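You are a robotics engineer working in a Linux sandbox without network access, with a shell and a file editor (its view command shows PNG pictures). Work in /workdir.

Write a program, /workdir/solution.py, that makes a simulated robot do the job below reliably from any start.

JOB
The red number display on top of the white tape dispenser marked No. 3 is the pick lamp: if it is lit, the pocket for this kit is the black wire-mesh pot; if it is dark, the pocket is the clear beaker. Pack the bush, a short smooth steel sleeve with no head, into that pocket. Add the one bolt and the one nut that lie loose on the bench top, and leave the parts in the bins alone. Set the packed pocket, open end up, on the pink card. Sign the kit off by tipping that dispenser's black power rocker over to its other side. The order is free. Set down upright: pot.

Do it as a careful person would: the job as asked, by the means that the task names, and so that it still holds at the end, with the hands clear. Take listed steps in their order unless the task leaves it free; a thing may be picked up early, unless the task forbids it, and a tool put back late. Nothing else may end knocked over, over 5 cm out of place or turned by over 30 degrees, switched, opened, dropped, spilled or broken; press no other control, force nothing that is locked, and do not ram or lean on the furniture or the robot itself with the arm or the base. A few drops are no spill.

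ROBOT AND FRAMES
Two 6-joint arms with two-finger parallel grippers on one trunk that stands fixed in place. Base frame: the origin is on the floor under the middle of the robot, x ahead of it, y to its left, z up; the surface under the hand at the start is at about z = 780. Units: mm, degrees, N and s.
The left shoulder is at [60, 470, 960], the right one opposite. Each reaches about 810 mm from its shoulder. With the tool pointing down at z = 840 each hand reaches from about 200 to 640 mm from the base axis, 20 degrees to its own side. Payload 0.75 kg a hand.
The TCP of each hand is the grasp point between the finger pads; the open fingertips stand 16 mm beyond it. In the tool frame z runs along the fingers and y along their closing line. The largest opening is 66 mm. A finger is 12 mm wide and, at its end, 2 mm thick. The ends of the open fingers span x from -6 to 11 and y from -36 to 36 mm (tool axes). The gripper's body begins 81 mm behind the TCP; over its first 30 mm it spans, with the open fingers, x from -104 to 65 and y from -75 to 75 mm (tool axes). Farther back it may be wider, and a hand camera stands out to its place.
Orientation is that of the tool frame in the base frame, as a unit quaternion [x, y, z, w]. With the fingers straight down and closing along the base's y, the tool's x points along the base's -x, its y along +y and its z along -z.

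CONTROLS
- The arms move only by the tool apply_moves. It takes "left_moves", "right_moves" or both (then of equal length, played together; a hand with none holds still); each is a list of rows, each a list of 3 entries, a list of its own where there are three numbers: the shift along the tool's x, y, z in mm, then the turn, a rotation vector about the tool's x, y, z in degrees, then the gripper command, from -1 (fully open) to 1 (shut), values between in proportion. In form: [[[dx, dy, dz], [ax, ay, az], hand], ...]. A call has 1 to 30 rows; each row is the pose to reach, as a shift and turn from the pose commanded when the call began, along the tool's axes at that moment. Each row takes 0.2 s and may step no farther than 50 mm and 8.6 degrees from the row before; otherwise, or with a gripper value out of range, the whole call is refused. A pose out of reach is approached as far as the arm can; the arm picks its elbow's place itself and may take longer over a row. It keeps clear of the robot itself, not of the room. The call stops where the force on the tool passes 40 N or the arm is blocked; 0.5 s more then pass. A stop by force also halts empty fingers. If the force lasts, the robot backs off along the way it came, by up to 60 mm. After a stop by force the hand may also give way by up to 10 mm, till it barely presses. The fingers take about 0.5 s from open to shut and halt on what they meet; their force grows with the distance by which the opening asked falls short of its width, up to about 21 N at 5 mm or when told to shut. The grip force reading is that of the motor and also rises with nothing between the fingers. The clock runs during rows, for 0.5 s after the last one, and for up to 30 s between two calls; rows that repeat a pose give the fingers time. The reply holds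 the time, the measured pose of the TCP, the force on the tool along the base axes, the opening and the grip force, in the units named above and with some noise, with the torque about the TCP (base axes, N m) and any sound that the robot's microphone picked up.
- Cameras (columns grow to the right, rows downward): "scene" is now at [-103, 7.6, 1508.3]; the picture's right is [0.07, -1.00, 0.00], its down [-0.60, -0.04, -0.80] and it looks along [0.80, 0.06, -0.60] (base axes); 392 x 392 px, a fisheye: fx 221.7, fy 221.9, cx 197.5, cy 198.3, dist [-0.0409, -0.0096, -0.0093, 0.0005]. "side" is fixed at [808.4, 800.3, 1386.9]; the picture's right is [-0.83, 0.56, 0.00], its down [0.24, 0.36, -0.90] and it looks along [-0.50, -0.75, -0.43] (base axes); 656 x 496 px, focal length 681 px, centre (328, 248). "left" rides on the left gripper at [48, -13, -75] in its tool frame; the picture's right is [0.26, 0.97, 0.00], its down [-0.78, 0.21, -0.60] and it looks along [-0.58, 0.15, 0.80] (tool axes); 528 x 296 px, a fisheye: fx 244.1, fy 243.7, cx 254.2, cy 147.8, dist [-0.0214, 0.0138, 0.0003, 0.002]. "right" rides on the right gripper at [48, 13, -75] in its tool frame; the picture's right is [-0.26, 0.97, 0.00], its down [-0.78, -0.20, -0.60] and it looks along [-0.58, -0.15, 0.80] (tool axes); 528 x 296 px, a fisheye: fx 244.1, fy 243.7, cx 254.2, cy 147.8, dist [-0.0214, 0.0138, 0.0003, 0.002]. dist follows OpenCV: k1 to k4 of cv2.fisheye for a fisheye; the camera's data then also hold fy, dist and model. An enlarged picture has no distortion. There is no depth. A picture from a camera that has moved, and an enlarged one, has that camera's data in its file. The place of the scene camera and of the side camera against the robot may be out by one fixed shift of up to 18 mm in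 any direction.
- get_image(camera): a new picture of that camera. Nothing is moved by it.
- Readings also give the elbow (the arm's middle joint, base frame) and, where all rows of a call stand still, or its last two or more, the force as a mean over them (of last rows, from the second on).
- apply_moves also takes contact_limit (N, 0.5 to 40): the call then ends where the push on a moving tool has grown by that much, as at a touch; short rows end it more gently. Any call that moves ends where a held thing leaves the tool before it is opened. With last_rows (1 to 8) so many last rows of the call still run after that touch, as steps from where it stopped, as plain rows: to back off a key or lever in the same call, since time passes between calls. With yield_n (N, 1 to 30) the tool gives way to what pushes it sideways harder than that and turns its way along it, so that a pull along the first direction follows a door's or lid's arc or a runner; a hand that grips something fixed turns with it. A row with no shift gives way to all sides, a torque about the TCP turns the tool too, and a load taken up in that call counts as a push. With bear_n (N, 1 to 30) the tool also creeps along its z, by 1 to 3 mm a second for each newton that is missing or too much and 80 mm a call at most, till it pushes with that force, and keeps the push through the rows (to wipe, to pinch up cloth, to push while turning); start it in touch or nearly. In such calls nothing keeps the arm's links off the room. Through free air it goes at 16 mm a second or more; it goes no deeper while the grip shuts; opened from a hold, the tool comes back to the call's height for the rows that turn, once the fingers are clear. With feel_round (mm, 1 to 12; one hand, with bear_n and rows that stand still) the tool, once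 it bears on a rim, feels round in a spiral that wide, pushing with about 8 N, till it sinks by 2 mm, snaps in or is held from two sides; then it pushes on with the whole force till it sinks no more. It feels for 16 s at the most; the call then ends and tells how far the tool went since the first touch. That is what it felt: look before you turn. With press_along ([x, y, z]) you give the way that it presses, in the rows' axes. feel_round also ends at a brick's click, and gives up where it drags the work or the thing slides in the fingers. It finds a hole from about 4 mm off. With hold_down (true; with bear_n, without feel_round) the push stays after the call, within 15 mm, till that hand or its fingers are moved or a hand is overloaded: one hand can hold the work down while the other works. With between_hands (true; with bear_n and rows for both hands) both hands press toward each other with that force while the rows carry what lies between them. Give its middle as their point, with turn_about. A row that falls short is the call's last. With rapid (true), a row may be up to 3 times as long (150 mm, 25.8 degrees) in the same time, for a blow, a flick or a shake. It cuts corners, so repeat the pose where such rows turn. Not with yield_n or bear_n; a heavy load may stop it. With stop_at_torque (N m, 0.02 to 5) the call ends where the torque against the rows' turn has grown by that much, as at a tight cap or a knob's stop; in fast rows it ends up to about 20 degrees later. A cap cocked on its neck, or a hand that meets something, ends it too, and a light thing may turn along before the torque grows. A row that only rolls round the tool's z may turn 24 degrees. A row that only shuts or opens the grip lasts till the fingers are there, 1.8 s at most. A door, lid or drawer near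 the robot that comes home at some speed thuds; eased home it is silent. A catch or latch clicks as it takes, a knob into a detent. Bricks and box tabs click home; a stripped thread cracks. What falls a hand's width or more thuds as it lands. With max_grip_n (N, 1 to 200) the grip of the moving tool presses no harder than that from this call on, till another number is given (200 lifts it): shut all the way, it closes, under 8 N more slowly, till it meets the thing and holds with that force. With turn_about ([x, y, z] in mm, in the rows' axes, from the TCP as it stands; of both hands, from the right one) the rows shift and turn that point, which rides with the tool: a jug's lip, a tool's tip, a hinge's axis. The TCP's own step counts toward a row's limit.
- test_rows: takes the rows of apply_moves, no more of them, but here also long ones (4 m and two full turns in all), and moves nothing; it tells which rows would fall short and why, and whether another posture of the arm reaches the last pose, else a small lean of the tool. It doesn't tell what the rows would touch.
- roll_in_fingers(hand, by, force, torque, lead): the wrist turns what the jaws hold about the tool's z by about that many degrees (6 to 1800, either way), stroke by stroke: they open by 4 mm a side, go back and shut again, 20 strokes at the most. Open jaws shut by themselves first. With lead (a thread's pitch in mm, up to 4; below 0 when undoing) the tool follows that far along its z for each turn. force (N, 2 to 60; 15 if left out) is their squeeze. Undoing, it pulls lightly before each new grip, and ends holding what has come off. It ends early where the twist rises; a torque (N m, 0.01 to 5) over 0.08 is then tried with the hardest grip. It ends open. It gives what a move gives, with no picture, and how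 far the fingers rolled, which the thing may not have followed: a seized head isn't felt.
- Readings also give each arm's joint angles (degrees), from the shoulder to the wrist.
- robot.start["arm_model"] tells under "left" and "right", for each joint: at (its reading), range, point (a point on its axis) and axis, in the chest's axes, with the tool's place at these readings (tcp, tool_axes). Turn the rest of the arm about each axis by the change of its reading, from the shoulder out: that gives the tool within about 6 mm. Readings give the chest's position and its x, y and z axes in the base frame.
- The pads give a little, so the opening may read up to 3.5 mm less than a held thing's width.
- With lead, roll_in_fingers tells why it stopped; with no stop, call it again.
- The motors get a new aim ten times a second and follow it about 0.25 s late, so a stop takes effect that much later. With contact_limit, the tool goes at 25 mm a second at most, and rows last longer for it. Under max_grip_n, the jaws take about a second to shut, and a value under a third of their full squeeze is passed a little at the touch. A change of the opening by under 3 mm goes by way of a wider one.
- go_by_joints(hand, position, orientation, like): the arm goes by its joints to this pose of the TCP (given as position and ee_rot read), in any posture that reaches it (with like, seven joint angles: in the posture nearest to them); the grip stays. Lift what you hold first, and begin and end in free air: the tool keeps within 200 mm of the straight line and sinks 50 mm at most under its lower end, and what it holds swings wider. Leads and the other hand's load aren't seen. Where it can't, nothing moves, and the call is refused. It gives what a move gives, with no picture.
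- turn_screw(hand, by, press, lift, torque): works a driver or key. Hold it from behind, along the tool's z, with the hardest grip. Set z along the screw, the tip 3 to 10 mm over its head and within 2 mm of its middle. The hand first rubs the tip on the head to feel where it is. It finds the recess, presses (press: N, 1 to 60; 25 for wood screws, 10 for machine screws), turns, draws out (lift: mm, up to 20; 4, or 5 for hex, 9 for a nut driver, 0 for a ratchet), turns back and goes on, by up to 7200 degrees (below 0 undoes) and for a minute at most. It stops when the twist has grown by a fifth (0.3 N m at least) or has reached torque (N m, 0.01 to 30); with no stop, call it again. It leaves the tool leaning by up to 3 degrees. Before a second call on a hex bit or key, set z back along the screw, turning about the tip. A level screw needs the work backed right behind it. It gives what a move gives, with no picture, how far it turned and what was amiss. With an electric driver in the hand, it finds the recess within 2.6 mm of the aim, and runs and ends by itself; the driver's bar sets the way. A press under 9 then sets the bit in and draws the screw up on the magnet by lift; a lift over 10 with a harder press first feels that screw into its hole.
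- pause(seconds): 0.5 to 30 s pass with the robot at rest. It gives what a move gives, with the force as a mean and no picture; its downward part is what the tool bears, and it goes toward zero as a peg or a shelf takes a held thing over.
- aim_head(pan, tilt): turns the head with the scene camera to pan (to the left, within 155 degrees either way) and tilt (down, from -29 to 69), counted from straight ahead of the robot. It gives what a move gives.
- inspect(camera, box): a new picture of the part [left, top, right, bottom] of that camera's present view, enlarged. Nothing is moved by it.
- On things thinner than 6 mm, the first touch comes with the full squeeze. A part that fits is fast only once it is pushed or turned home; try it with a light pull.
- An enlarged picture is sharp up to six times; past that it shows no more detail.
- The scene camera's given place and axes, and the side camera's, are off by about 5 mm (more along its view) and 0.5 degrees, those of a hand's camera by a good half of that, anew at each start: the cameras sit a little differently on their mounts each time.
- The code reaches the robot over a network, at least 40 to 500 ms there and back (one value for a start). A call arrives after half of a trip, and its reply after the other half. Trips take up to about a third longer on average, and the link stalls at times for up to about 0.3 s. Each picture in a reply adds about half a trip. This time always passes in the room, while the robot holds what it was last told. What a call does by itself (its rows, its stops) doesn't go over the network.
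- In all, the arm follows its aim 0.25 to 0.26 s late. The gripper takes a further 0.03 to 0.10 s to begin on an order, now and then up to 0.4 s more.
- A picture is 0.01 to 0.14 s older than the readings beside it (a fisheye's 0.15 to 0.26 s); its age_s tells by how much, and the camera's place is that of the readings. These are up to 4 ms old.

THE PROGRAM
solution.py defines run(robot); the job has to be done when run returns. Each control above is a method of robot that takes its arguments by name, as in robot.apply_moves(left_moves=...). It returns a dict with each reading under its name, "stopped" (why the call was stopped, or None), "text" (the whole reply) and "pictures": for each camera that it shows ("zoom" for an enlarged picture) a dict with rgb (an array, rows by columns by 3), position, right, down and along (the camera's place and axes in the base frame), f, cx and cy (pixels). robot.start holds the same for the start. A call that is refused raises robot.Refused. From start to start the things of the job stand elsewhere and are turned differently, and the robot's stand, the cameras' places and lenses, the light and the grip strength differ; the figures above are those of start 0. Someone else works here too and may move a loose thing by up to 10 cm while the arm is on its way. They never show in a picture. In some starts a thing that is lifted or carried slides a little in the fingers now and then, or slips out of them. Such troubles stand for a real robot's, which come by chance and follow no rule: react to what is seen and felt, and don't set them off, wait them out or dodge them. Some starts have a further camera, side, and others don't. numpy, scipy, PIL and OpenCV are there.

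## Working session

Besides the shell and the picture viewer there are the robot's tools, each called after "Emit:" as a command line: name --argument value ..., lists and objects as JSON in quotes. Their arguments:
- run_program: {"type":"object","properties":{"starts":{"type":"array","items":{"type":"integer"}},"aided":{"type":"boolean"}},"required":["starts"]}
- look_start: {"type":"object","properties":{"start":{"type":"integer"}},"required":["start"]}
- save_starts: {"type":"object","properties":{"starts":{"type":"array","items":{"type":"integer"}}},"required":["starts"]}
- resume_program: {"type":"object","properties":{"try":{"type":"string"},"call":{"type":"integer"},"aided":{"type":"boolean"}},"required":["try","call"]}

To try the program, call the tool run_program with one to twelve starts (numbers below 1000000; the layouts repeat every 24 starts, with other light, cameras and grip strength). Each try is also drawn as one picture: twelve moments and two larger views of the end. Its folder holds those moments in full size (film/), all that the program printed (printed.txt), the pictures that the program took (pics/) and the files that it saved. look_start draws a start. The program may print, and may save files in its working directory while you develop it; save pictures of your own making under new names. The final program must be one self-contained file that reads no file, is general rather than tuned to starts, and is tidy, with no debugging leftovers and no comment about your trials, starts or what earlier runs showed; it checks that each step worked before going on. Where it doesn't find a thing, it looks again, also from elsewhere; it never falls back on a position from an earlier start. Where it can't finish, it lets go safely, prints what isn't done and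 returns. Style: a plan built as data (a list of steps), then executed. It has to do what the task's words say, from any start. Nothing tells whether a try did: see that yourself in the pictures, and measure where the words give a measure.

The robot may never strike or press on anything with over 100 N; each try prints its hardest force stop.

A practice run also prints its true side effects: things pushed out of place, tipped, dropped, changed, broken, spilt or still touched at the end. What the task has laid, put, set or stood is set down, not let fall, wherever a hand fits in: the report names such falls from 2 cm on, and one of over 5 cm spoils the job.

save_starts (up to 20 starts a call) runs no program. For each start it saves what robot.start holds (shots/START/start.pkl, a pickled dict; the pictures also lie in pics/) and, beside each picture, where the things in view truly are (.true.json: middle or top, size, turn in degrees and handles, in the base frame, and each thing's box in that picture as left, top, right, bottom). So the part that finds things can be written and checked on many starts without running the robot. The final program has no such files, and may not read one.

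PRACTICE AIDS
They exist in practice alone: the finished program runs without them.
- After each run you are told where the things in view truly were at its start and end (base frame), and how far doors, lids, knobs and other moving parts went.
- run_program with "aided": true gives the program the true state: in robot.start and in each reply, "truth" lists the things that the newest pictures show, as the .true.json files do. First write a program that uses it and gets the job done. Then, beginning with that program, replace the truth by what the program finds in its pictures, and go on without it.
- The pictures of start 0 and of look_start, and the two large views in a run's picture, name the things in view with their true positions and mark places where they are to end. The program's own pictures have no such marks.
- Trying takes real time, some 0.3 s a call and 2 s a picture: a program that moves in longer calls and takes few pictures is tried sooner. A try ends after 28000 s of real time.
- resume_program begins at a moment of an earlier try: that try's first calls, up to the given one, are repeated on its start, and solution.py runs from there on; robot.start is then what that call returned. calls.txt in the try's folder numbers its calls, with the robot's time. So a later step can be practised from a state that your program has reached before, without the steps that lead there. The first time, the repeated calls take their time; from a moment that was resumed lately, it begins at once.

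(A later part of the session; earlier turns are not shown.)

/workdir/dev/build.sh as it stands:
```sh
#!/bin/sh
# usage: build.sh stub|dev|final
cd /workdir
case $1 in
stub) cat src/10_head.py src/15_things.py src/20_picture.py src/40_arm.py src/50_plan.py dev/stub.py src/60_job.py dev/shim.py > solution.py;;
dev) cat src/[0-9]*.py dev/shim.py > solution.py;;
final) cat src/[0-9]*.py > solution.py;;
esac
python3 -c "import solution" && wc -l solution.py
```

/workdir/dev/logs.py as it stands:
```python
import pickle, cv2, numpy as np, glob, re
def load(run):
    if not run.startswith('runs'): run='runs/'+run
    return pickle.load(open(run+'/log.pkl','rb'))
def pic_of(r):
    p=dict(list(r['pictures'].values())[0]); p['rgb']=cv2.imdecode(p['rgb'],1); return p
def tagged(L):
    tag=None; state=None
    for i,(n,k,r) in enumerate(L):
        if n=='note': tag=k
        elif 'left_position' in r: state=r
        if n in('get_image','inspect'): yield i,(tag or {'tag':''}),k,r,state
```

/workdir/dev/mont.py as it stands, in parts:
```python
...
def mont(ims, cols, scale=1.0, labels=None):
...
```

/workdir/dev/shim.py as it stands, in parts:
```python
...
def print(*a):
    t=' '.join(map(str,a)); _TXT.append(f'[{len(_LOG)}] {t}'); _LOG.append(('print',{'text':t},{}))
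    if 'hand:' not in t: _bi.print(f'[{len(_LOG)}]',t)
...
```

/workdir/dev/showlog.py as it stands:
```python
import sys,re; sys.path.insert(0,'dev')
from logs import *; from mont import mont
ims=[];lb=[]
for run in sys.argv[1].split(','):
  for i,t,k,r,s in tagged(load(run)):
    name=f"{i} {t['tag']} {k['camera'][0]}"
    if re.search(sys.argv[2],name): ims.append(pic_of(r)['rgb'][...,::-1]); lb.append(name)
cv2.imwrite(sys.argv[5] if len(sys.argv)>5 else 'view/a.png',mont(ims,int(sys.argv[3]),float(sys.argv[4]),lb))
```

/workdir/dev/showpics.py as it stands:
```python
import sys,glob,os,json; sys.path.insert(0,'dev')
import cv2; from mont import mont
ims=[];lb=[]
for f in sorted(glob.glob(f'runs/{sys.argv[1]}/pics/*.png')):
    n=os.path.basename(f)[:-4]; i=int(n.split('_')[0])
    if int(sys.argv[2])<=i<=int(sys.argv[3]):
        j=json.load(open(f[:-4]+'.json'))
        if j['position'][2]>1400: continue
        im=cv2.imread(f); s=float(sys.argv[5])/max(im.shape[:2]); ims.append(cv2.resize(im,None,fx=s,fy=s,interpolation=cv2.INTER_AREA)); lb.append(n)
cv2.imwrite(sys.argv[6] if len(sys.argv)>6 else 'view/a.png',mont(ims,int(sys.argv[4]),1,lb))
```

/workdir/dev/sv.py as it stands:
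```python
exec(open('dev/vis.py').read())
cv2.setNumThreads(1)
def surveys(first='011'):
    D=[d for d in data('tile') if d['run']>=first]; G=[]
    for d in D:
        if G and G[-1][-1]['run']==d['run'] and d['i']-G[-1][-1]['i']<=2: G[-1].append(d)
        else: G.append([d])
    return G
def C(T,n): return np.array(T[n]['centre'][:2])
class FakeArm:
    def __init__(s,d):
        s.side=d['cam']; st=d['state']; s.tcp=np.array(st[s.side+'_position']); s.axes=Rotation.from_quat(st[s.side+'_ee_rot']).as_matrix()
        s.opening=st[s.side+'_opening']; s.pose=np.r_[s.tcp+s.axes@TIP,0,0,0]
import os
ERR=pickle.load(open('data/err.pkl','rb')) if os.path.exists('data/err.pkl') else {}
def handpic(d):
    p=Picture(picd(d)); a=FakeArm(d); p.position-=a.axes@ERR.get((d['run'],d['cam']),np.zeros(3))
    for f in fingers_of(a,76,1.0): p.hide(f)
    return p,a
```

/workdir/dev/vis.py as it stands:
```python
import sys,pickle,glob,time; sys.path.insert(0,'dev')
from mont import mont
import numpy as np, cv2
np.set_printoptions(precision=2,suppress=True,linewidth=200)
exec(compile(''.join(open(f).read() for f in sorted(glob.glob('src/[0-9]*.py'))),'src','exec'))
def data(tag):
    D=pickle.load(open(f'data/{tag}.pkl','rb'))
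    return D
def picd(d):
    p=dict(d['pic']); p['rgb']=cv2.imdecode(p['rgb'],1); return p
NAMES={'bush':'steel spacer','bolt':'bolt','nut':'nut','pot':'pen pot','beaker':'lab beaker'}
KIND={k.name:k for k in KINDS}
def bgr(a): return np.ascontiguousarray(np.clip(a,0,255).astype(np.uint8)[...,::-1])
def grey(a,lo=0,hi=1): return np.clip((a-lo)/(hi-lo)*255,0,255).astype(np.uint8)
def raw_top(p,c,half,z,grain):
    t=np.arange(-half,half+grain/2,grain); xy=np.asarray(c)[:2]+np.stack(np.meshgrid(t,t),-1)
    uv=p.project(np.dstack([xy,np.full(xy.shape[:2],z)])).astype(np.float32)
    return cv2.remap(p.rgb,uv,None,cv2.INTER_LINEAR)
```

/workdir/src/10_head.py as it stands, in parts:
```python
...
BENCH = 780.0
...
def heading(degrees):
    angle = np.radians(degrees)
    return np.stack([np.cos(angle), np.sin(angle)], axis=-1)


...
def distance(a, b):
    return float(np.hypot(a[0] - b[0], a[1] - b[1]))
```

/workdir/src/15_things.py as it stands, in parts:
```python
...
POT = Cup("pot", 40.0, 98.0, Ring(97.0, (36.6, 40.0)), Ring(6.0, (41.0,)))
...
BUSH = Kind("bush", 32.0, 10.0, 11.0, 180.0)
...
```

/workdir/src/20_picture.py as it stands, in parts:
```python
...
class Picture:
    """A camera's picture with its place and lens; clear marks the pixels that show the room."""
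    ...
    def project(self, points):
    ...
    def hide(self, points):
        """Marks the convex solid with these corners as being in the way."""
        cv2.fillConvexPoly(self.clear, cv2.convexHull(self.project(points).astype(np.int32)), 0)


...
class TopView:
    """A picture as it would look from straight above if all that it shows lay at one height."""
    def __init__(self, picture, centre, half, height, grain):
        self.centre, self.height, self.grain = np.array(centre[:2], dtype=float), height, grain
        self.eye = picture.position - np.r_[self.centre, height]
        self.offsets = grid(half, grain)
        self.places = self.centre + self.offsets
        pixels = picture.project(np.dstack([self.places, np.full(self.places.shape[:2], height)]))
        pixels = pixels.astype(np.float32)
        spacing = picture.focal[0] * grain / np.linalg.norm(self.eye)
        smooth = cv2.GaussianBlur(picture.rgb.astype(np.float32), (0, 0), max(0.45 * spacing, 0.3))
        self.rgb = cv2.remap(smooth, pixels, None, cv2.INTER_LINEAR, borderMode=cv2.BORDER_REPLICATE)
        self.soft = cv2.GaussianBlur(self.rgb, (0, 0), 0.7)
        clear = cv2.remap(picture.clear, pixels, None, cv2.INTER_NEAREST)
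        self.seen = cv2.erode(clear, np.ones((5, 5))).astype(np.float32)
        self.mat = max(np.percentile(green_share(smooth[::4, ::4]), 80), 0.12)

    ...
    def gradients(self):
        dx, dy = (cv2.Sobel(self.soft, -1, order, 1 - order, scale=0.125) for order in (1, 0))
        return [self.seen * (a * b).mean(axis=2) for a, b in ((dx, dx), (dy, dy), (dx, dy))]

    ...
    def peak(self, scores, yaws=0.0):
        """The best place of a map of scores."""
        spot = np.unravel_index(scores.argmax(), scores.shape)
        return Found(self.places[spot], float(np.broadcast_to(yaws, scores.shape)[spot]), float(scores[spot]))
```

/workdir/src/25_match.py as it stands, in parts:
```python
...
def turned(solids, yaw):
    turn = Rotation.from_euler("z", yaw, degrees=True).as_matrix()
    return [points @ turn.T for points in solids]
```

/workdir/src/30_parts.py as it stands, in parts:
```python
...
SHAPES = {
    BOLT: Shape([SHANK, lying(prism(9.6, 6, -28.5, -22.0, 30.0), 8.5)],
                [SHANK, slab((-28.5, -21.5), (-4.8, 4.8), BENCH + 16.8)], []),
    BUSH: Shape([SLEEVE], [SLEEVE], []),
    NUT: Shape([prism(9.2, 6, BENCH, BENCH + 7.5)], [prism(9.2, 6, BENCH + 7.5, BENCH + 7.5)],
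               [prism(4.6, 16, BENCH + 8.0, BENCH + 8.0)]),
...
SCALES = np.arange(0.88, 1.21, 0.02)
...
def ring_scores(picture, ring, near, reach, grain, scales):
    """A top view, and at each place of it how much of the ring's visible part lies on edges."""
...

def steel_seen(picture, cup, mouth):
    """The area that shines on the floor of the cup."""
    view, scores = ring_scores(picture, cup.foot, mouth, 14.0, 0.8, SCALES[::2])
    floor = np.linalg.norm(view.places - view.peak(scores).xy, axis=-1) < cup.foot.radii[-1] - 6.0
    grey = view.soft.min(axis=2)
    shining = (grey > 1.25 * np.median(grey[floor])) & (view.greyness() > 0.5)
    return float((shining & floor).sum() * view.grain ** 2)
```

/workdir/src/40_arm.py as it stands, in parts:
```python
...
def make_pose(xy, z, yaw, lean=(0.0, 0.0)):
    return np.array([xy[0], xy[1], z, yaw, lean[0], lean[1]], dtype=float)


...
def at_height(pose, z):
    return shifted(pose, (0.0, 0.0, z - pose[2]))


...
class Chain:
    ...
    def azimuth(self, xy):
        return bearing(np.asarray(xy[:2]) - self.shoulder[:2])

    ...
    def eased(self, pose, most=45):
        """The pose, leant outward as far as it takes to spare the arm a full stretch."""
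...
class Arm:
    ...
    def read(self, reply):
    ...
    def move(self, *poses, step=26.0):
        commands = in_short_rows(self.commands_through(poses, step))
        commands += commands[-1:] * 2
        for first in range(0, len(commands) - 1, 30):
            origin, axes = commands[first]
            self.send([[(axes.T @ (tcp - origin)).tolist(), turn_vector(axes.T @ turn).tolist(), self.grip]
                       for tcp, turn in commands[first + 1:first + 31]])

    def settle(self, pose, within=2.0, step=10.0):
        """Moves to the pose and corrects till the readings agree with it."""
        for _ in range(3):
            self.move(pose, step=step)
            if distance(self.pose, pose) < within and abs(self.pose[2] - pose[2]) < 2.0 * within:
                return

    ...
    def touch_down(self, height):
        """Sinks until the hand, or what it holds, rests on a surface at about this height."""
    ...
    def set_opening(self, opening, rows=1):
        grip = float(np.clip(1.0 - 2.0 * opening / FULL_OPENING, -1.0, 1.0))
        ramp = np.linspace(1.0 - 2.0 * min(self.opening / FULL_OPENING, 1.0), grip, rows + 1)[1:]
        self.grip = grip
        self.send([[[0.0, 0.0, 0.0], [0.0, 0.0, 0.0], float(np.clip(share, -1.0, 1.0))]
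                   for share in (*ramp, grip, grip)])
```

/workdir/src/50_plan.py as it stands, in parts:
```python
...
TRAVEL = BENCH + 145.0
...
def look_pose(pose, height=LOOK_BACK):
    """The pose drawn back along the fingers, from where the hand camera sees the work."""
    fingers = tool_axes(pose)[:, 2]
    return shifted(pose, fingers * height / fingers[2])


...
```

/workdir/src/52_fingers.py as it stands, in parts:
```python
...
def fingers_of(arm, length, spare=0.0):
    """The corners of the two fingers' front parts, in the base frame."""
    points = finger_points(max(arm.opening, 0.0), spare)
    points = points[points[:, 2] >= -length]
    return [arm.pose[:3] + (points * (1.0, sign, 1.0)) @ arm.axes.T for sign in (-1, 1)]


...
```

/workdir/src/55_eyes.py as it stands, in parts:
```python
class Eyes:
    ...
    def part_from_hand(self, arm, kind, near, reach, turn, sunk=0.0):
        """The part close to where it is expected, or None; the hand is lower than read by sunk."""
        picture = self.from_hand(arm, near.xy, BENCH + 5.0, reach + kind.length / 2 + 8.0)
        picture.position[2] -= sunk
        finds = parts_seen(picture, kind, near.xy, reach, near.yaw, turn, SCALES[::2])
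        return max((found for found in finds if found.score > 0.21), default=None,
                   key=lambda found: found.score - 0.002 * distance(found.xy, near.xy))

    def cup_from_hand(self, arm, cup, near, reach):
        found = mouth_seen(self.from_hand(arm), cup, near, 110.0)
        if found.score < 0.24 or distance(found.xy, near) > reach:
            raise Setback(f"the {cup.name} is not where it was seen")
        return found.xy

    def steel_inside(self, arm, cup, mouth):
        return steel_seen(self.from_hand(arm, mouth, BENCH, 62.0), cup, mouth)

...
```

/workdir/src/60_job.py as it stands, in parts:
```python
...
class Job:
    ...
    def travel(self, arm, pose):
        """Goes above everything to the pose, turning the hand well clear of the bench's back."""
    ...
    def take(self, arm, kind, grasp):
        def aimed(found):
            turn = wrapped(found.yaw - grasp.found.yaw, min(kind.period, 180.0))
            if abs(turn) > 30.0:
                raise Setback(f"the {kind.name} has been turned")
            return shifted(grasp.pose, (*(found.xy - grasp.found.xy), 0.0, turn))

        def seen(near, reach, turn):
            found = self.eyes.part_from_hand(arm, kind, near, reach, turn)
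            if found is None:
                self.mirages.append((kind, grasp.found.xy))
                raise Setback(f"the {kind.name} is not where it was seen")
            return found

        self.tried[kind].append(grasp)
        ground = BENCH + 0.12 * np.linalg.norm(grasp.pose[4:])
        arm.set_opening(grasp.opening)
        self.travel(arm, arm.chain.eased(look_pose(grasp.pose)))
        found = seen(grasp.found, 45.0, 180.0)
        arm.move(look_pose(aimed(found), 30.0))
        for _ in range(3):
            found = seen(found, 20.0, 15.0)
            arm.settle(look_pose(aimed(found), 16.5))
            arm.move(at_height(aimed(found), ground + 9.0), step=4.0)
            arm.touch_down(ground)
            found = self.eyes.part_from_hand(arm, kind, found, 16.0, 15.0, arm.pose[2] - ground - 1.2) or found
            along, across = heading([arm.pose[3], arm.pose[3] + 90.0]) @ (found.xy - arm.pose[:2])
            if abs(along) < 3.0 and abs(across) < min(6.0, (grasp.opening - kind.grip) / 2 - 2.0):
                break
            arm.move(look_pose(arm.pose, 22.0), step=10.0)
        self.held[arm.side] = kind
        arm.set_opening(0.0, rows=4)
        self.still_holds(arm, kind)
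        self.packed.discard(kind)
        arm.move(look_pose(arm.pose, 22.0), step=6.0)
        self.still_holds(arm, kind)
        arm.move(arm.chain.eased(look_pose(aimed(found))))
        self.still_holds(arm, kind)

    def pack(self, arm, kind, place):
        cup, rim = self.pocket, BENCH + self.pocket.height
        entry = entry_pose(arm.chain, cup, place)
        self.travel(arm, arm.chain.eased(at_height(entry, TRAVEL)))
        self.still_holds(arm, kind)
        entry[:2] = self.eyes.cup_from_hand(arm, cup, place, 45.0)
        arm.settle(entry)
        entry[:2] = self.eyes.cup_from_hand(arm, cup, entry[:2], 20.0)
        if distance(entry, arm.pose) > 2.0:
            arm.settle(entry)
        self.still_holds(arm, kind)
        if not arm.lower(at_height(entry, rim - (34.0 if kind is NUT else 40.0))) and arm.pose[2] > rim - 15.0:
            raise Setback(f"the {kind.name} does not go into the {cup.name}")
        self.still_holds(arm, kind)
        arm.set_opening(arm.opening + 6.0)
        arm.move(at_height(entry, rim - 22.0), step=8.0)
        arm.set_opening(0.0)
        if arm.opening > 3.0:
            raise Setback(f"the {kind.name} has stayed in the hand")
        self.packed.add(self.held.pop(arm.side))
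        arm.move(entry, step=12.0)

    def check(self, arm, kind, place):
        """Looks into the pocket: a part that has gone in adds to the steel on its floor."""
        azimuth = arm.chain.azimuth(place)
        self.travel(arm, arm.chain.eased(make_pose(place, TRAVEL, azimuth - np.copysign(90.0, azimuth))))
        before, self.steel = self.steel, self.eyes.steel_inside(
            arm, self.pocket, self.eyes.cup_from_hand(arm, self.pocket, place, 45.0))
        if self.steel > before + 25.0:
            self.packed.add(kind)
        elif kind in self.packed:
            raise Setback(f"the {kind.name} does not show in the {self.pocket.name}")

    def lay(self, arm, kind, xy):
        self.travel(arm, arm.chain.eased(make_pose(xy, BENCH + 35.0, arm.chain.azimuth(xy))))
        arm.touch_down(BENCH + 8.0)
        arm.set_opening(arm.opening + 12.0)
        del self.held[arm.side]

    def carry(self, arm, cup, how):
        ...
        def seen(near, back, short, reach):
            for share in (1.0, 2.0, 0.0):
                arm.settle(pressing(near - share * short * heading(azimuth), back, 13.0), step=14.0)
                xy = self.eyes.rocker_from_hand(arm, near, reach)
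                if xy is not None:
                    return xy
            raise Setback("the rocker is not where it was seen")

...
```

```bash
cd /workdir && cat > dev/takes.py <<'E'
import sys; sys.path.insert(0,'dev')
from logs import *
from scipy.spatial.transform import Rotation as R
np.set_printoptions(precision=1,suppress=True,linewidth=200)
N={'bush':'steel spacer','bolt':'bolt','nut':'nut'}
for run in sys.argv[1].split(','):
    L=load(run); T={}; print('==',run); pend=None; line=''
    for i,(n,k,r) in enumerate(L):
        T.update({t['name']:t for t in r.get('truth',[])})
        if n=='print':
            if line: print(line); line=''
            if 'take' in k['text']: line=f"{i} {k['text'][0]} {k['text'].split()[-1]}"; side=k['text'].split()[0]; first=True
            elif 'setback' in k['text']: print('    ',k['text'][:70])
        if n=='note' and k['tag']=='part_from_hand': pend=k
        if n=='result' and k['name']=='part_from_hand' and line:
            p=pend['pose']; a=np.radians(p[3]); A=np.array([[np.cos(a),np.sin(a)],[-np.sin(a),np.cos(a)]])
            if len(pend['args'])>5:
                if first: line+=f" yaw{p[3]:.0f} lean{(A@p[4:]).round().astype(int)}"; first=False
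                line+=f" | z{p[2]:.0f} "+(f"{A@(np.array(k['value'][0])-p[:2])} s{k['value'][2]}" if k['value'] else 'None')
                t=T.get(N[pend['args'][1]])
                if t and len(sys.argv)>2: line+=f" T{A@(np.array(t['centre'][:2])-p[:2])}"
        if n=='apply_moves' and line:
            rows=k.get(side+'_moves')
            if rows and rows[-1][2]==1.0: line+=f" o{r[side+'_opening']:.1f}"
    if line: print(line)
E
python3 dev/takes.py 016_start49,016_start50,016_start54,015_start51,015_start55
```

```text
== 016_start49
57 r bolt yaw85 lean[0 0] | z783 [-4.4  0.6] s0.48 | z784 [-5.6  3.4] s0.47 | z783 [-3.4  0.1] s0.49 o0.0
     setback: the bolt is not in the right hand
116 r bolt yaw-91 lean[0 1] | z784 [0.3 0.4] s0.4 o8.6 o8.6 o8.6
169 r nut yaw41 lean[11  0] | z788 [-8.1 -0.3] s0.65 | z785 [-5.2 -2.3] s0.65 | z785 [-2.8 -1.7] s0.63 o15.8 o0.1
     setback: the right arm was stopped: stopped in row 6 (right hand): the
228 r bush yaw84 lean[-18  -1] | z781 [-4.2 -0.6] s0.36 | z781 [-2.3 -1.3] s0.34 o8.6 o8.6 o8.6
     setback: the bush does not show in the pot
== 016_start50
26 r nut yaw32 lean[0 0] | z781 [-2.6 -7.4] s0.35 | z781 [-4.2 -6.3] s0.43 | z781 [-2.8 -5.7] s0.47 o0.0
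     setback: the nut is not in the right hand
86 r nut yaw-34 lean[0 0] | z781 [0.  1.4] s0.44 o15.3 o15.3 o15.3
139 r bolt yaw74 lean[0 0] | z782 [-1.   1.2] s0.39 o8.1 o8.1 o8.1
193 r bush yaw-22 lean[10  0] | z783 [-5.  -1.5] s0.21 | z783 [-3.9 -2.2] s0.21 | z784 [-5.6 -2.8] s0.23 o0.0
     setback: the bush is not in the right hand
251 r bush yaw-20 lean[10  0] | z783 [-5.4 -1.4] s0.25 | z784 [-6.2 -1.1] s0.25 | z785 [-7.2 -1.4] s0.26 o0.2
     setback: the bush is not in the right hand
== 016_start54
63 l bolt yaw-0 lean[ 1 -8] | z788 [-5.5  4.7] s0.44 | z787 [-2.8  2.4] s0.44 o8.7 o8.7 o8.7
129 l nut yaw-32 lean[19 -8] | z789 [-6.7  2.5] s0.59 | z789 [-7.3  0.8] s0.6 | z789 [-4.6  0.3] s0.61 o0.1
     setback: the nut is not in the left hand
189 l nut yaw-43 lean[19 -6] | z790 [-8.7  0.4] s0.5 | z792 [-10.6  -3.2] s0.41 | z790 [-3.5  2.5] s0.55 o0.2
     setback: the nut is not in the left hand
246 l nut yaw88 lean[-28  12] | z793 [ 0.4 -0.8] s0.64 o15.3 o15.3 o15.3
299 l bush yaw-72 lean[40  5] | z791 [-14.3  -3.7] s0.31 | z792 [-12.5  -3.3] s0.33 | z792 [-15.2  -3.7] s0.3 o0.0
     setback: the bush is not in the left hand
== 015_start51
60 r nut yaw15 lean[0 0] | z782 [-4.1  0.1] s0.65 | z781 [ 1.6 -1.8] s0.61 o15.3 o15.3 o15.3
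124 r bolt yaw76 lean[0 0] | z780 [0.9 0.8] s0.39 o8.5 o8.5 o8.5
177 r bush yaw-37 lean[0 0] | z782 [-1.8 -3.8] s0.49 o8.4 o8.4 o8.4
== 015_start55
60 r nut yaw51 lean[0 0] | z782 [ 1.7 -2.2] s0.5 o17.4 o17.4 o17.4
113 r bush yaw56 lean[-10   0] | z783 [-0.3 -2. ] s0.47 o8.4 o8.4 o8.4
165 l bolt yaw40 lean[-10  -1] | z783 [0.8 1.6] s0.6 o8.3 o8.3 o8.3
```

```bash
cd /workdir && cat >> dev/sv.py <<'E'
from logs import load,tagged,pic_of
def looks(run,tag):
    """yield (i,note,picture,fakearm,result,truth) for hand looks of a logged run"""
    L=load(run); err={}; T={}; cur=None; state=None; pic=None
    for i,(n,k,r) in enumerate(L):
        T={**T,**{t['name']:t for t in r.get('truth',[])}}
        if 'left_position' in r: state=r
        if n=='note': cur=k
        if n in('get_image','inspect'): pic=(i,k['camera'],r)
        if n=='result' and k['name']=='mount_error': err[cur['args'][0]]=np.array(k['value'])
        if n=='result' and k['name']==tag:
            p=Picture(pic_of(pic[2])); a=None
            if pic[1] in err:
                a=FakeArm({'cam':pic[1],'state':state}); p.position-=a.axes@err[pic[1]]
                for f in fingers_of(a,76,1.0): p.hide(f)
            yield pic[0],cur,p,a,k['value'],T
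E
cat > dev/t24.py <<'E'
exec(open('dev/sv.py').read())
ims=[];lb=[]
for run,lo,hi in[(a.split(':')[0],*map(int,a.split(':')[1:])) for a in sys.argv[1:]]:
    for i,k,p,a,v,T in looks(run,'part_from_hand'):
        if not lo<=i<=hi: continue
        kind=KIND[k['args'][1]]; im=bgr(p.rgb)
        cv2.drawMarker(im,tuple(p.project(a.pose[:3]).astype(int)),(0,255,255),0,12)
        for f in fingers_of(a,1):
            for q in p.project(f): cv2.circle(im,tuple(q.astype(int)),2,(0,255,255),-1)
        if len(k['args'])>5: p.position[2]-=k['args'][5]
        if v:
            for s in turned(SHAPES[kind].body,v[1]): cv2.polylines(im,[cv2.convexHull(p.project(s+(*v[0],0)).astype(np.int32))],True,(0,0,255),1)
        ims.append(im[90:440,90:440]); lb.append(f"{run[-2:]} {i} z{k['pose'][2]:.0f} {v and v[2]}")
cv2.imwrite('view/a.png',mont(ims,5,1,lb))
E
python3 dev/t24.py 016_start54:299:322 016_start50:193:212 016_start54:129:148 016_start50:26:46
```

```text
(no output)
```

View /workdir/view/a.png

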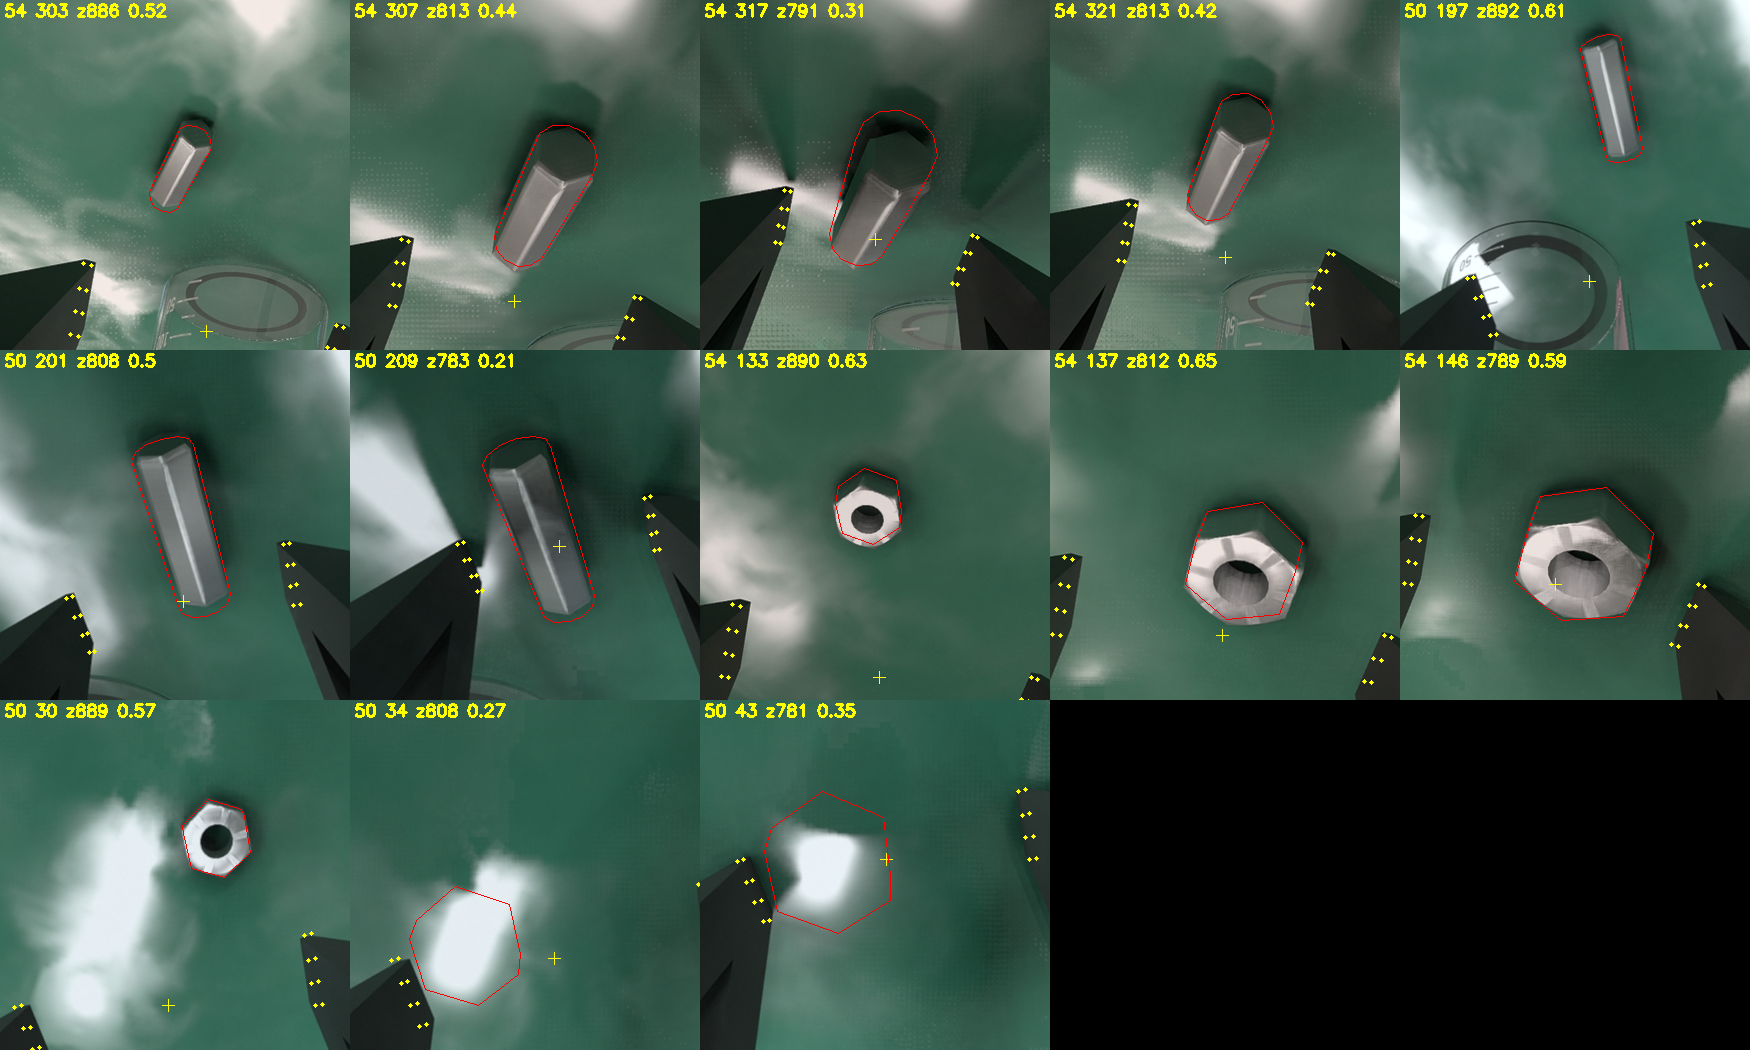

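```bash
cd /workdir && python3 - <<'E'
def sub(f,a,b,n=1):
    s=open(f).read(); assert a in s,(f,a); open(f,'w').write(s.replace(a,b) if n==0 else s.replace(a,b,n))
f='src/60_job.py'
s=open(f).read()
a=s.index("        for _ in range(3):\n            found = seen(found, 20.0"); b=s.index("        self.held[arm.side] = kind\n        arm.set_opening(0.0, rows=4)")
s=s[:a]+'''        found = seen(found, 20.0, 15.0)
        for attempt in range(4):
            if attempt:
                arm.move(look_pose(arm.pose, 20.0), step=10.0)
            arm.settle(look_pose(aimed(found), 16.5 + ground - BENCH))
            arm.move(at_height(aimed(found), ground + 9.0), step=4.0)
            arm.touch_down(ground)
            found = self.eyes.part_from_hand(arm, kind, found, 16.0, 15.0, arm.pose[2] - ground - 1.2) or found
            along, across = np.abs(heading([arm.pose[3], arm.pose[3] + 90.0]) @ (found.xy - arm.pose[:2]))
            if along < (5.0 if kind is BUSH else 3.0) and across < min(6.0, (grasp.opening - kind.grip) / 2 - 2.0):
                break
'''+s[b:]
open(f,'w').write(s)
E
grep -h steel_inside runs/016_start49/trace.txt; cat > dev/t25.py <<'E'
exec(open('dev/sv.py').read())
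ims=[];lb=[]
for run in sorted(glob.glob('runs/*')):
    if run[5:8]<sys.argv[1] or not os.path.exists(run+'/log.pkl'): continue
    for i,k,p,a,v,T in looks(run,'steel_inside'):
        mouth=np.array(k['args'][2]); view,scores=ring_scores(p,POT.foot,mouth,14.0,0.8,SCALES[::2]); c=view.peak(scores).xy
        w=TopView(p,c,46,BENCH+6,0.5); im=bgr(w.rgb); cv2.circle(im,(92,92),70,(0,0,255))
        ims.append(im); lb.append(f"{run[-2:]} {i} {steel_seen(p,POT,mouth):.0f}")
cv2.imwrite('view/a.png',mont(ims,9,1,lb))
E
python3 dev/t25.py 014; python3 dev/showpics.py 015_start53 175 215 6 300 view/b.png
```

```text
   [168] steel_inside 490.24
   [294] steel_inside 420.48
```

View /workdir/view/a.png

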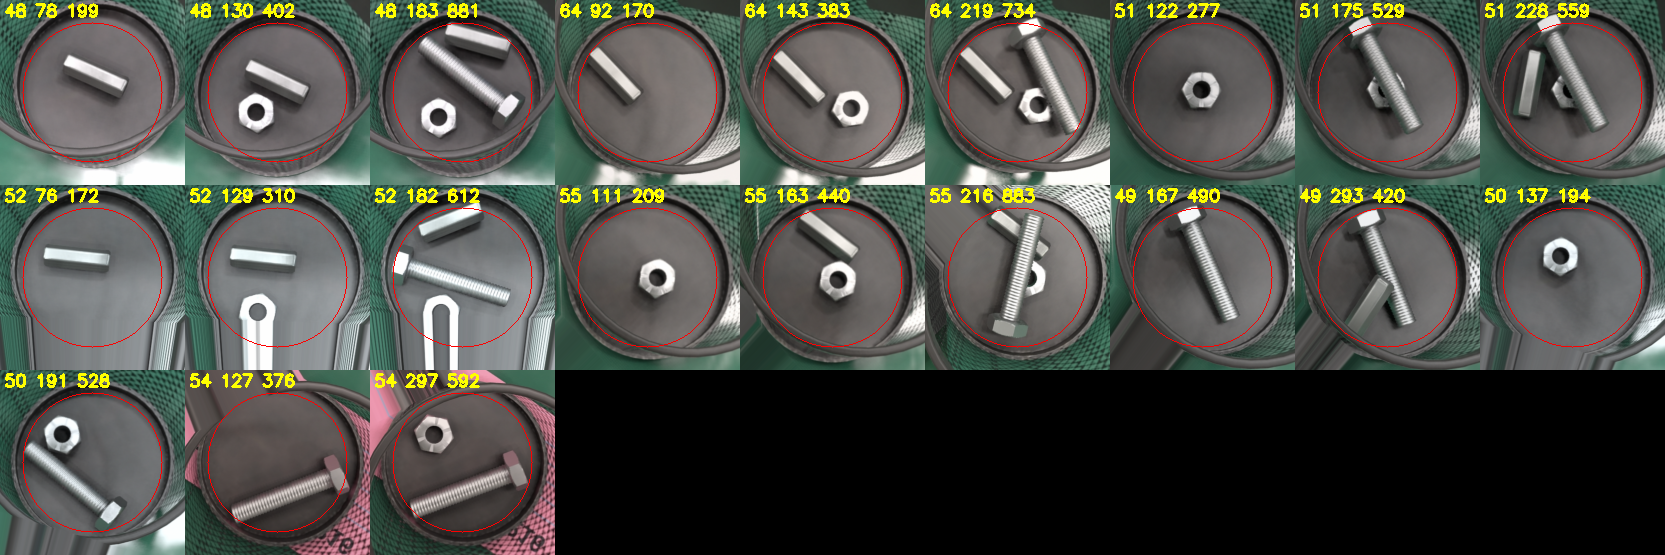

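View /workdir/view/b.png

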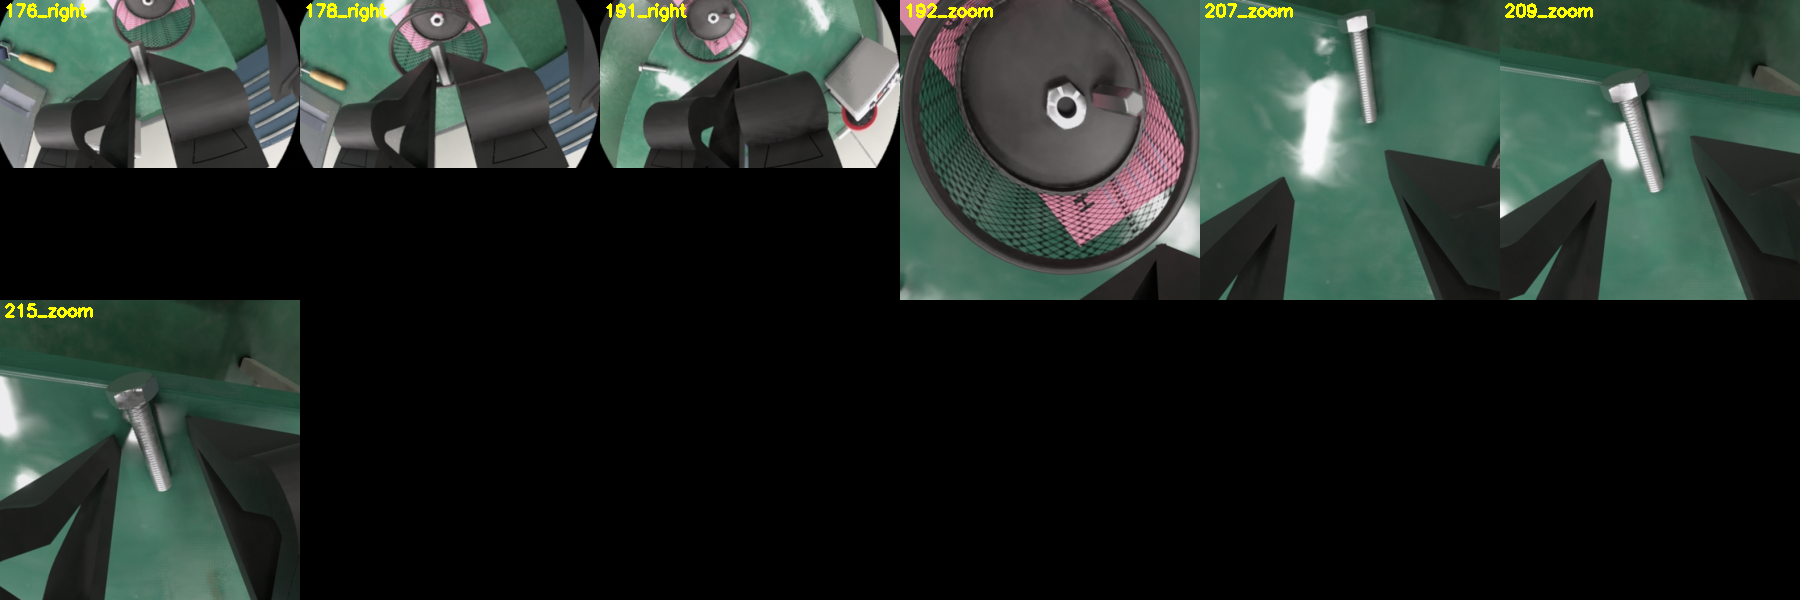

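```bash
cd /workdir && python3 - <<'E'
def sub(f,a,b,n=1):
    s=open(f).read(); assert a in s,(f,a); open(f,'w').write(s.replace(a,b) if n==0 else s.replace(a,b,n))
f='src/30_parts.py'
s=open(f).read(); s=s[:s.index('def steel_seen')]
s+='''def steel_seen(picture, cup, mouth):
    """The area of the cup's floor that is taken up by things with edges."""
    view, scores = ring_scores(picture, cup.foot, mouth, 14.0, 0.8, SCALES[::2])
    floor = np.linalg.norm(view.places - view.peak(scores).xy, axis=-1) < cup.foot.radii[-1] - 8.0
    edges = floor & (np.sqrt(sum(view.gradients()[:2])) > 0.07 * np.median(view.soft[floor]))
    filled = cv2.morphologyEx(np.uint8(edges), cv2.MORPH_CLOSE, cv2.getStructuringElement(cv2.MORPH_ELLIPSE, (9, 9)))
    return float(filled.sum() * view.grain ** 2)
'''
open(f,'w').write(s)
f='src/60_job.py'
sub(f,'''        azimuth = arm.chain.azimuth(place)
        self.travel(arm, arm.chain.eased(make_pose(place, TRAVEL, azimuth - np.copysign(90.0, azimuth))))
        before, self.steel = self.steel, self.eyes.steel_inside(
            arm, self.pocket, self.eyes.cup_from_hand(arm, self.pocket, place, 45.0))
        if self.steel > before + 25.0:
''','''        yaw = arm.chain.azimuth(place) - np.copysign(90.0, arm.chain.azimuth(place))
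        mouth = arm.pose[:2] if distance(arm.pose, place) < 45.0 else place
        self.travel(arm, arm.chain.eased(make_pose(mouth + 8.0 * heading(yaw), TRAVEL, yaw, -12.0 * heading(yaw))))
        mouth = self.eyes.cup_from_hand(arm, self.pocket, mouth, 45.0)
        before, self.steel = self.steel, self.eyes.steel_inside(arm, self.pocket, mouth)
        if self.steel > before + 60.0:
''')
sub(f,'''        entry[:2] = self.eyes.cup_from_hand(arm, cup, place, 45.0)
''','''        entry[:2] = self.eyes.cup_from_hand(arm, cup, place, 45.0)
        self.packed.add(kind)       # from here it can only stay in the hand, go in, or show on the bench
''')
sub(f,"        self.packed.add(self.held.pop(arm.side))\n","        del self.held[arm.side]\n")
sub(f,'''        arm.set_opening(arm.opening + 12.0)
        del self.held[arm.side]
''','''        arm.set_opening(arm.opening + 12.0)
        self.packed.discard(self.held.pop(arm.side))
''')
sub('src/20_picture.py','clear = cv2.remap(picture.clear, pixels, None, cv2.INTER_NEAREST)','clear = cv2.remap(picture.clear, pixels, None, cv2.INTER_NEAREST)')
E
cat > dev/t26.py <<'E'
exec(open('dev/sv.py').read())
for run in sorted(glob.glob('runs/*')):
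    if run[5:8]<sys.argv[1] or not os.path.exists(run+'/log.pkl'): continue
    print(run[-2:],[round(steel_seen(p,POT,np.array(k['args'][2]))) for i,k,p,a,v,T in looks(run,'steel_inside')],end='; ')
E
python3 dev/t26.py 014; dev/build.sh dev
```

```text
48 [724, 1089, 2210]; 64 [451, 915, 1706]; 51 [404, 953, 1440]; 52 [371, 601, 1263]; 55 [435, 882, 1382]; 49 [840, 1103]; 50 [436, 1142]; 54 [745, 1291]; 1423 solution.py
```

Emit:
run_program --starts '[72,49,50,54]'

```text
start 72: the program ran to its end; ended at 1559 s after 745 calls; force stops 0; side effects: none; picture: runs/017_start72/film.png
truly, at the start (base frame, mm): steel spacer middle [409.0, -343.0, 785.0], turned -24.0 degrees; pen pot middle [519.0, -233.0, 829.0], turned -28.0 degrees; bolt middle [330.0, -247.0, 789.0], turned 177.0 degrees; nut middle [343.0, -285.0, 784.0], turned 41.0 degrees; index card middle [402.0, -73.0, 781.0], turned -80.0 degrees; third dispenser power switch middle [698.0, 279.0, 939.0], turned to 7.0 degrees (shut -7.0, open 7.0)
truly, at the end (base frame, mm): steel spacer middle [399.0, -78.0, 791.0], turned 42.0 degrees; pen pot middle [402.0, -71.0, 831.0], turned -3.0 degrees; bolt middle [401.0, -63.0, 799.0], turned -155.0 degrees; nut middle [378.0, -66.0, 790.0], turned -52.0 degrees; index card middle [402.0, -73.0, 781.0], turned -80.0 degrees; third dispenser power switch middle [699.0, 279.0, 939.0], turned to 7.0 degrees (shut -7.0, open 7.0); lab beaker middle [493.0, -469.0, 827.0], turned -90.0 degrees
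truly, parts that move: third dispenser power switch turns from -7 (shut) to 7 (open) degrees: 7 at the start, 6 to 7 on the way, 7 at the end; pressure roller wheel turns from 0 (shut) to 360 (open) degrees: 1.3 at the start, 1.3 to 1.3 on the way, 1.3 at the end; third dispenser mode switch turns from -7 (shut) to 7 (open) degrees: -7 at the start, -7 to -7 on the way, -7 at the end; third dispenser reel hub turns from 0 (shut) to 360 (open) degrees: 0 at the start, 0 to 0 on the way, -0 at the end; third dispenser long length key slides from 0 (shut) to 2 (open) mm: -0 at the start, -0 to -0 on the way, -0 at the end; third dispenser short length key slides from 0 (shut) to 2 (open) mm: -0 at the start, -0 to -0 on the way, -0 at the end; third dispenser feed key slides from 0 (shut) to 2 (open) mm: -0 at the start, -0 to -0 on the way, -0 at the end; third dispenser tab length key slides from 0 (shut) to 2 (open) mm: -0 at the start, -0 to -0 on the way, -0 at the end
[37] setback: the bush is not where it was seen
[1101] not done: tipping the rocker

start 49: the program ran to its end; ended at 452 s after 265 calls; force stops 0; side effects: none; picture: runs/017_start49/film.png
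truly, at the start (base frame, mm): steel spacer middle [418.0, -187.0, 785.0], turned 88.0 degrees; pen pot middle [470.0, 14.0, 829.0], turned 67.0 degrees; bolt middle [422.0, -82.0, 789.0], turned -89.0 degrees; nut middle [531.0, -115.0, 784.0], turned 105.0 degrees; index card middle [342.0, 181.0, 781.0], turned -68.0 degrees; third dispenser power switch middle [698.0, 229.0, 939.0], turned to 7.0 degrees (shut -7.0, open 7.0); lab beaker middle [493.0, -228.0, 827.0], turned -90.0 degrees
truly, at the end (base frame, mm): steel spacer middle [315.0, 190.0, 792.0], turned 69.0 degrees; pen pot middle [340.0, 181.0, 831.0], turned 64.0 degrees; bolt middle [351.0, 185.0, 795.0], turned 89.0 degrees; nut middle [328.0, 186.0, 790.0], turned -171.0 degrees; index card middle [342.0, 181.0, 781.0], turned -68.0 degrees; third dispenser power switch middle [698.0, 229.0, 939.0], turned to -7.0 degrees (shut -7.0, open 7.0)
truly, parts that move: third dispenser power switch turns from -7 (shut) to 7 (open) degrees: 7 at the start, -7 to 7 on the way, -7 at the end; third dispenser mode switch turns from -7 (shut) to 7 (open) degrees: -7 at the start, -7 to -7 on the way, -7 at the end; third dispenser long length key slides from 0 (shut) to 2 (open) mm: -0 at the start, -0 to -0 on the way, -0 at the end; third dispenser short length key slides from 0 (shut) to 2 (open) mm: -0 at the start, -0 to -0 on the way, -0 at the end; third dispenser tab length key slides from 0 (shut) to 2 (open) mm: -0 at the start, -0 to -0 on the way, -0 at the end; third dispenser feed key slides from 0 (shut) to 2 (open) mm: -0 at the start, -0 to -0 on the way, -0 at the end; third dispenser reel hub turns from 0 (shut) to 360 (open) degrees: 0 at the start, 0 to 0 on the way, -0 at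 the end; pressure roller wheel turns from 0 (shut) to 360 (open) degrees: 1.3 at the start, 1.3 to 1.3 on the way, 1.3 at the end
[34] setback: the pot is not where it was seen
[162] setback: the right arm was stopped: stopped in row 6 (right hand): the held thing left the tool; the commanded pose is now the measured one
[396] the kit is packed and signed off

start 50: the program ran to its end; ended at 300 s after 164 calls; force stops 0; side effects: none; picture: runs/017_start50/film.png
truly, at the start (base frame, mm): steel spacer middle [396.0, -438.0, 785.0], turned -20.0 degrees; pen pot middle [459.0, -219.0, 829.0], turned -10.0 degrees; bolt middle [339.0, -264.0, 789.0], turned -107.0 degrees; nut middle [373.0, -353.0, 784.0], turned -23.0 degrees; index card middle [441.0, -29.0, 781.0], turned 96.0 degrees; third dispenser power switch middle [648.0, 229.0, 939.0], turned to 7.0 degrees (shut -7.0, open 7.0)
truly, at the end (base frame, mm): steel spacer middle [415.0, -34.0, 792.0], turned 95.0 degrees; pen pot middle [443.0, -31.0, 831.0], turned 5.0 degrees; bolt middle [451.0, -37.0, 795.0], turned -103.0 degrees; nut middle [430.0, -34.0, 790.0], turned -12.0 degrees; index card middle [441.0, -29.0, 781.0], turned 96.0 degrees; third dispenser power switch middle [648.0, 229.0, 939.0], turned to -7.0 degrees (shut -7.0, open 7.0); lab beaker middle [443.0, -500.0, 827.0], turned -90.0 degrees
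truly, parts that move: third dispenser power switch turns from -7 (shut) to 7 (open) degrees: 7 at the start, -7 to 7 on the way, -7 at the end; pressure roller wheel turns from 0 (shut) to 360 (open) degrees: 1.3 at the start, 1.3 to 1.3 on the way, 1.3 at the end; third dispenser mode switch turns from -7 (shut) to 7 (open) degrees: -7 at the start, -7 to -7 on the way, -7 at the end; third dispenser reel hub turns from 0 (shut) to 360 (open) degrees: 0 at the start, 0 to 0 on the way, -0 at the end; third dispenser long length key slides from 0 (shut) to 2 (open) mm: -0 at the start, -0 to -0 on the way, -0 at the end; third dispenser short length key slides from 0 (shut) to 2 (open) mm: -0 at the start, -0 to -0 on the way, -0 at the end; third dispenser roller knob turns from -70 (shut) to 70 (open) degrees: 70 at the start, 70 to 70 on the way, 70 at the end; third dispenser feed key slides from 0 (shut) to 2 (open) mm: -0 at the start, -0 to -0 on the way, -0 at the end
[263] the kit is packed and signed off

start 54: the program ran to its end; ended at 350 s after 191 calls; force stops 0; side effects: none; picture: runs/017_start54/film.png
truly, at the start (base frame, mm): steel spacer middle [367.0, -144.0, 785.0], turned 110.0 degrees; pen pot middle [480.0, 60.0, 829.0], turned 39.0 degrees; bolt middle [310.0, -57.0, 789.0], turned -178.0 degrees; nut middle [380.0, -53.0, 784.0], turned -149.0 degrees; index card middle [321.0, 249.0, 781.0], turned 37.0 degrees; third dispenser power switch middle [648.0, 279.0, 939.0], turned to 7.0 degrees (shut -7.0, open 7.0); third dispenser short length key middle [648.0, 216.0, 936.0], slid to -0.0 (shut 0.0, open 2.0); third dispenser tab length key middle [648.0, 235.0, 936.0], slid to -0.0 (shut 0.0, open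 2.0); third dispenser long length key middle [648.0, 197.0, 936.0], slid to -0.0 (shut 0.0, open 2.0); third dispenser feed key middle [648.0, 254.0, 936.0], slid to -0.0 (shut 0.0, open 2.0); third dispenser mode switch middle [648.0, 142.0, 939.0], turned to -7.0 degrees (shut -7.0, open 7.0)
truly, at the end (base frame, mm): steel spacer middle [289.0, 230.0, 795.0], turned 124.0 degrees; pen pot middle [313.0, 245.0, 831.0], turned 39.0 degrees; bolt middle [313.0, 247.0, 791.0], turned 173.0 degrees; nut middle [307.0, 225.0, 790.0], turned -156.0 degrees; index card middle [321.0, 248.0, 781.0], turned 37.0 degrees; third dispenser power switch middle [648.0, 279.0, 939.0], turned to -7.0 degrees (shut -7.0, open 7.0)
truly, parts that move: third dispenser power switch turns from -7 (shut) to 7 (open) degrees: 7 at the start, -7 to 7 on the way, -7 at the end; third dispenser short length key slides from 0 (shut) to 2 (open) mm: -0 at the start, -0 to -0 on the way, -0 at the end; third dispenser tab length key slides from 0 (shut) to 2 (open) mm: -0 at the start, -0 to -0 on the way, -0 at the end; third dispenser long length key slides from 0 (shut) to 2 (open) mm: -0 at the start, -0 to -0 on the way, -0 at the end; third dispenser feed key slides from 0 (shut) to 2 (open) mm: -0 at the start, -0 to -0 on the way, -0 at the end; third dispenser mode switch turns from -7 (shut) to 7 (open) degrees: -7 at the start, -7 to -7 on the way, -7 at the end; third dispenser reel hub turns from 0 (shut) to 360 (open) degrees: 0 at the start, 0 to 0 on the way, -0 at the end; third dispenser roller knob turns from -70 (shut) to 70 (open) degrees: 70 at the start, 70 to 70 on the way, 70 at the end
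[295] the kit is packed and signed off
```

```bash
cd /workdir && grep -n 'tip the\|rocker_seen' runs/017_start72/trace.txt | head -9 | cut -d: -f2-; i=$(grep 'tip the' runs/017_start72/trace.txt | head -1 | sed 's/\[\([0-9]*\).*/\1/'); python3 dev/moves.py 017_start72 $((i+10)) $((i+30)); python3 dev/showlog.py 017_start72 "^2[4-9]\d rocker" 3 0.8; grep -h 'rocker_seen' runs/017_start49/trace.txt
```

```text
[255] left hand: tip the rocker
   [262] rocker_seen [[682.8, 295.0], 8.0, 0.7]
   [267] rocker_seen [[686.7, 296.4], 8.0, 0.67]
   [272] rocker_seen [[692.0, 295.0], 8.0, 0.55]
[292] left hand: tip the rocker
   [299] rocker_seen [[682.7, 295.6], 8.0, 0.68]
   [304] rocker_seen [[686.9, 296.7], 8.0, 0.67]
   [309] rocker_seen [[692.2, 296.3], 8.0, 0.54]
[331] left hand: tip the rocker
265 -- rocker_from_hand
269 l 5  [673.4 295.5 960.6] F [-15.8   2.8  -0.2] o 0.1  
270 -- rocker_from_hand
274 l 6  [696.1 289.  958.7] F [-20.8   5.9  -1.8] o 0.1  
275 l 8  [698.7 287.6 939. ] F [2.4 0.1 5.7] o 0.1  
276 l 8  [699.  288.1 928.5] F [-3.1  1.9  9.7] o 0.1  
277 l 8  [699.1 288.1 928.5] F [-5.3  2.7 10.6] o 0.1  
278 l 16  [ 590.   320.  1039.5] F [16.4 -2.9 -0.3] o 0.1  
279 l 30  [ 362.4  429.7 1108.4] F [ 3.  -2.1 -5.7] o 0.1  
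280 l 14  [ 300.6  469.2 1133.2] F [ 3.3 -0.8 -7.9] o 0.1  
281 -- survey
   [366] rocker_seen [[699.2, 229.6], 0.0, 0.75]
   [371] rocker_seen [[700.0, 229.2], 0.0, 0.7]
   [376] rocker_seen [[699.6, 228.8], 0.0, 0.55]
```

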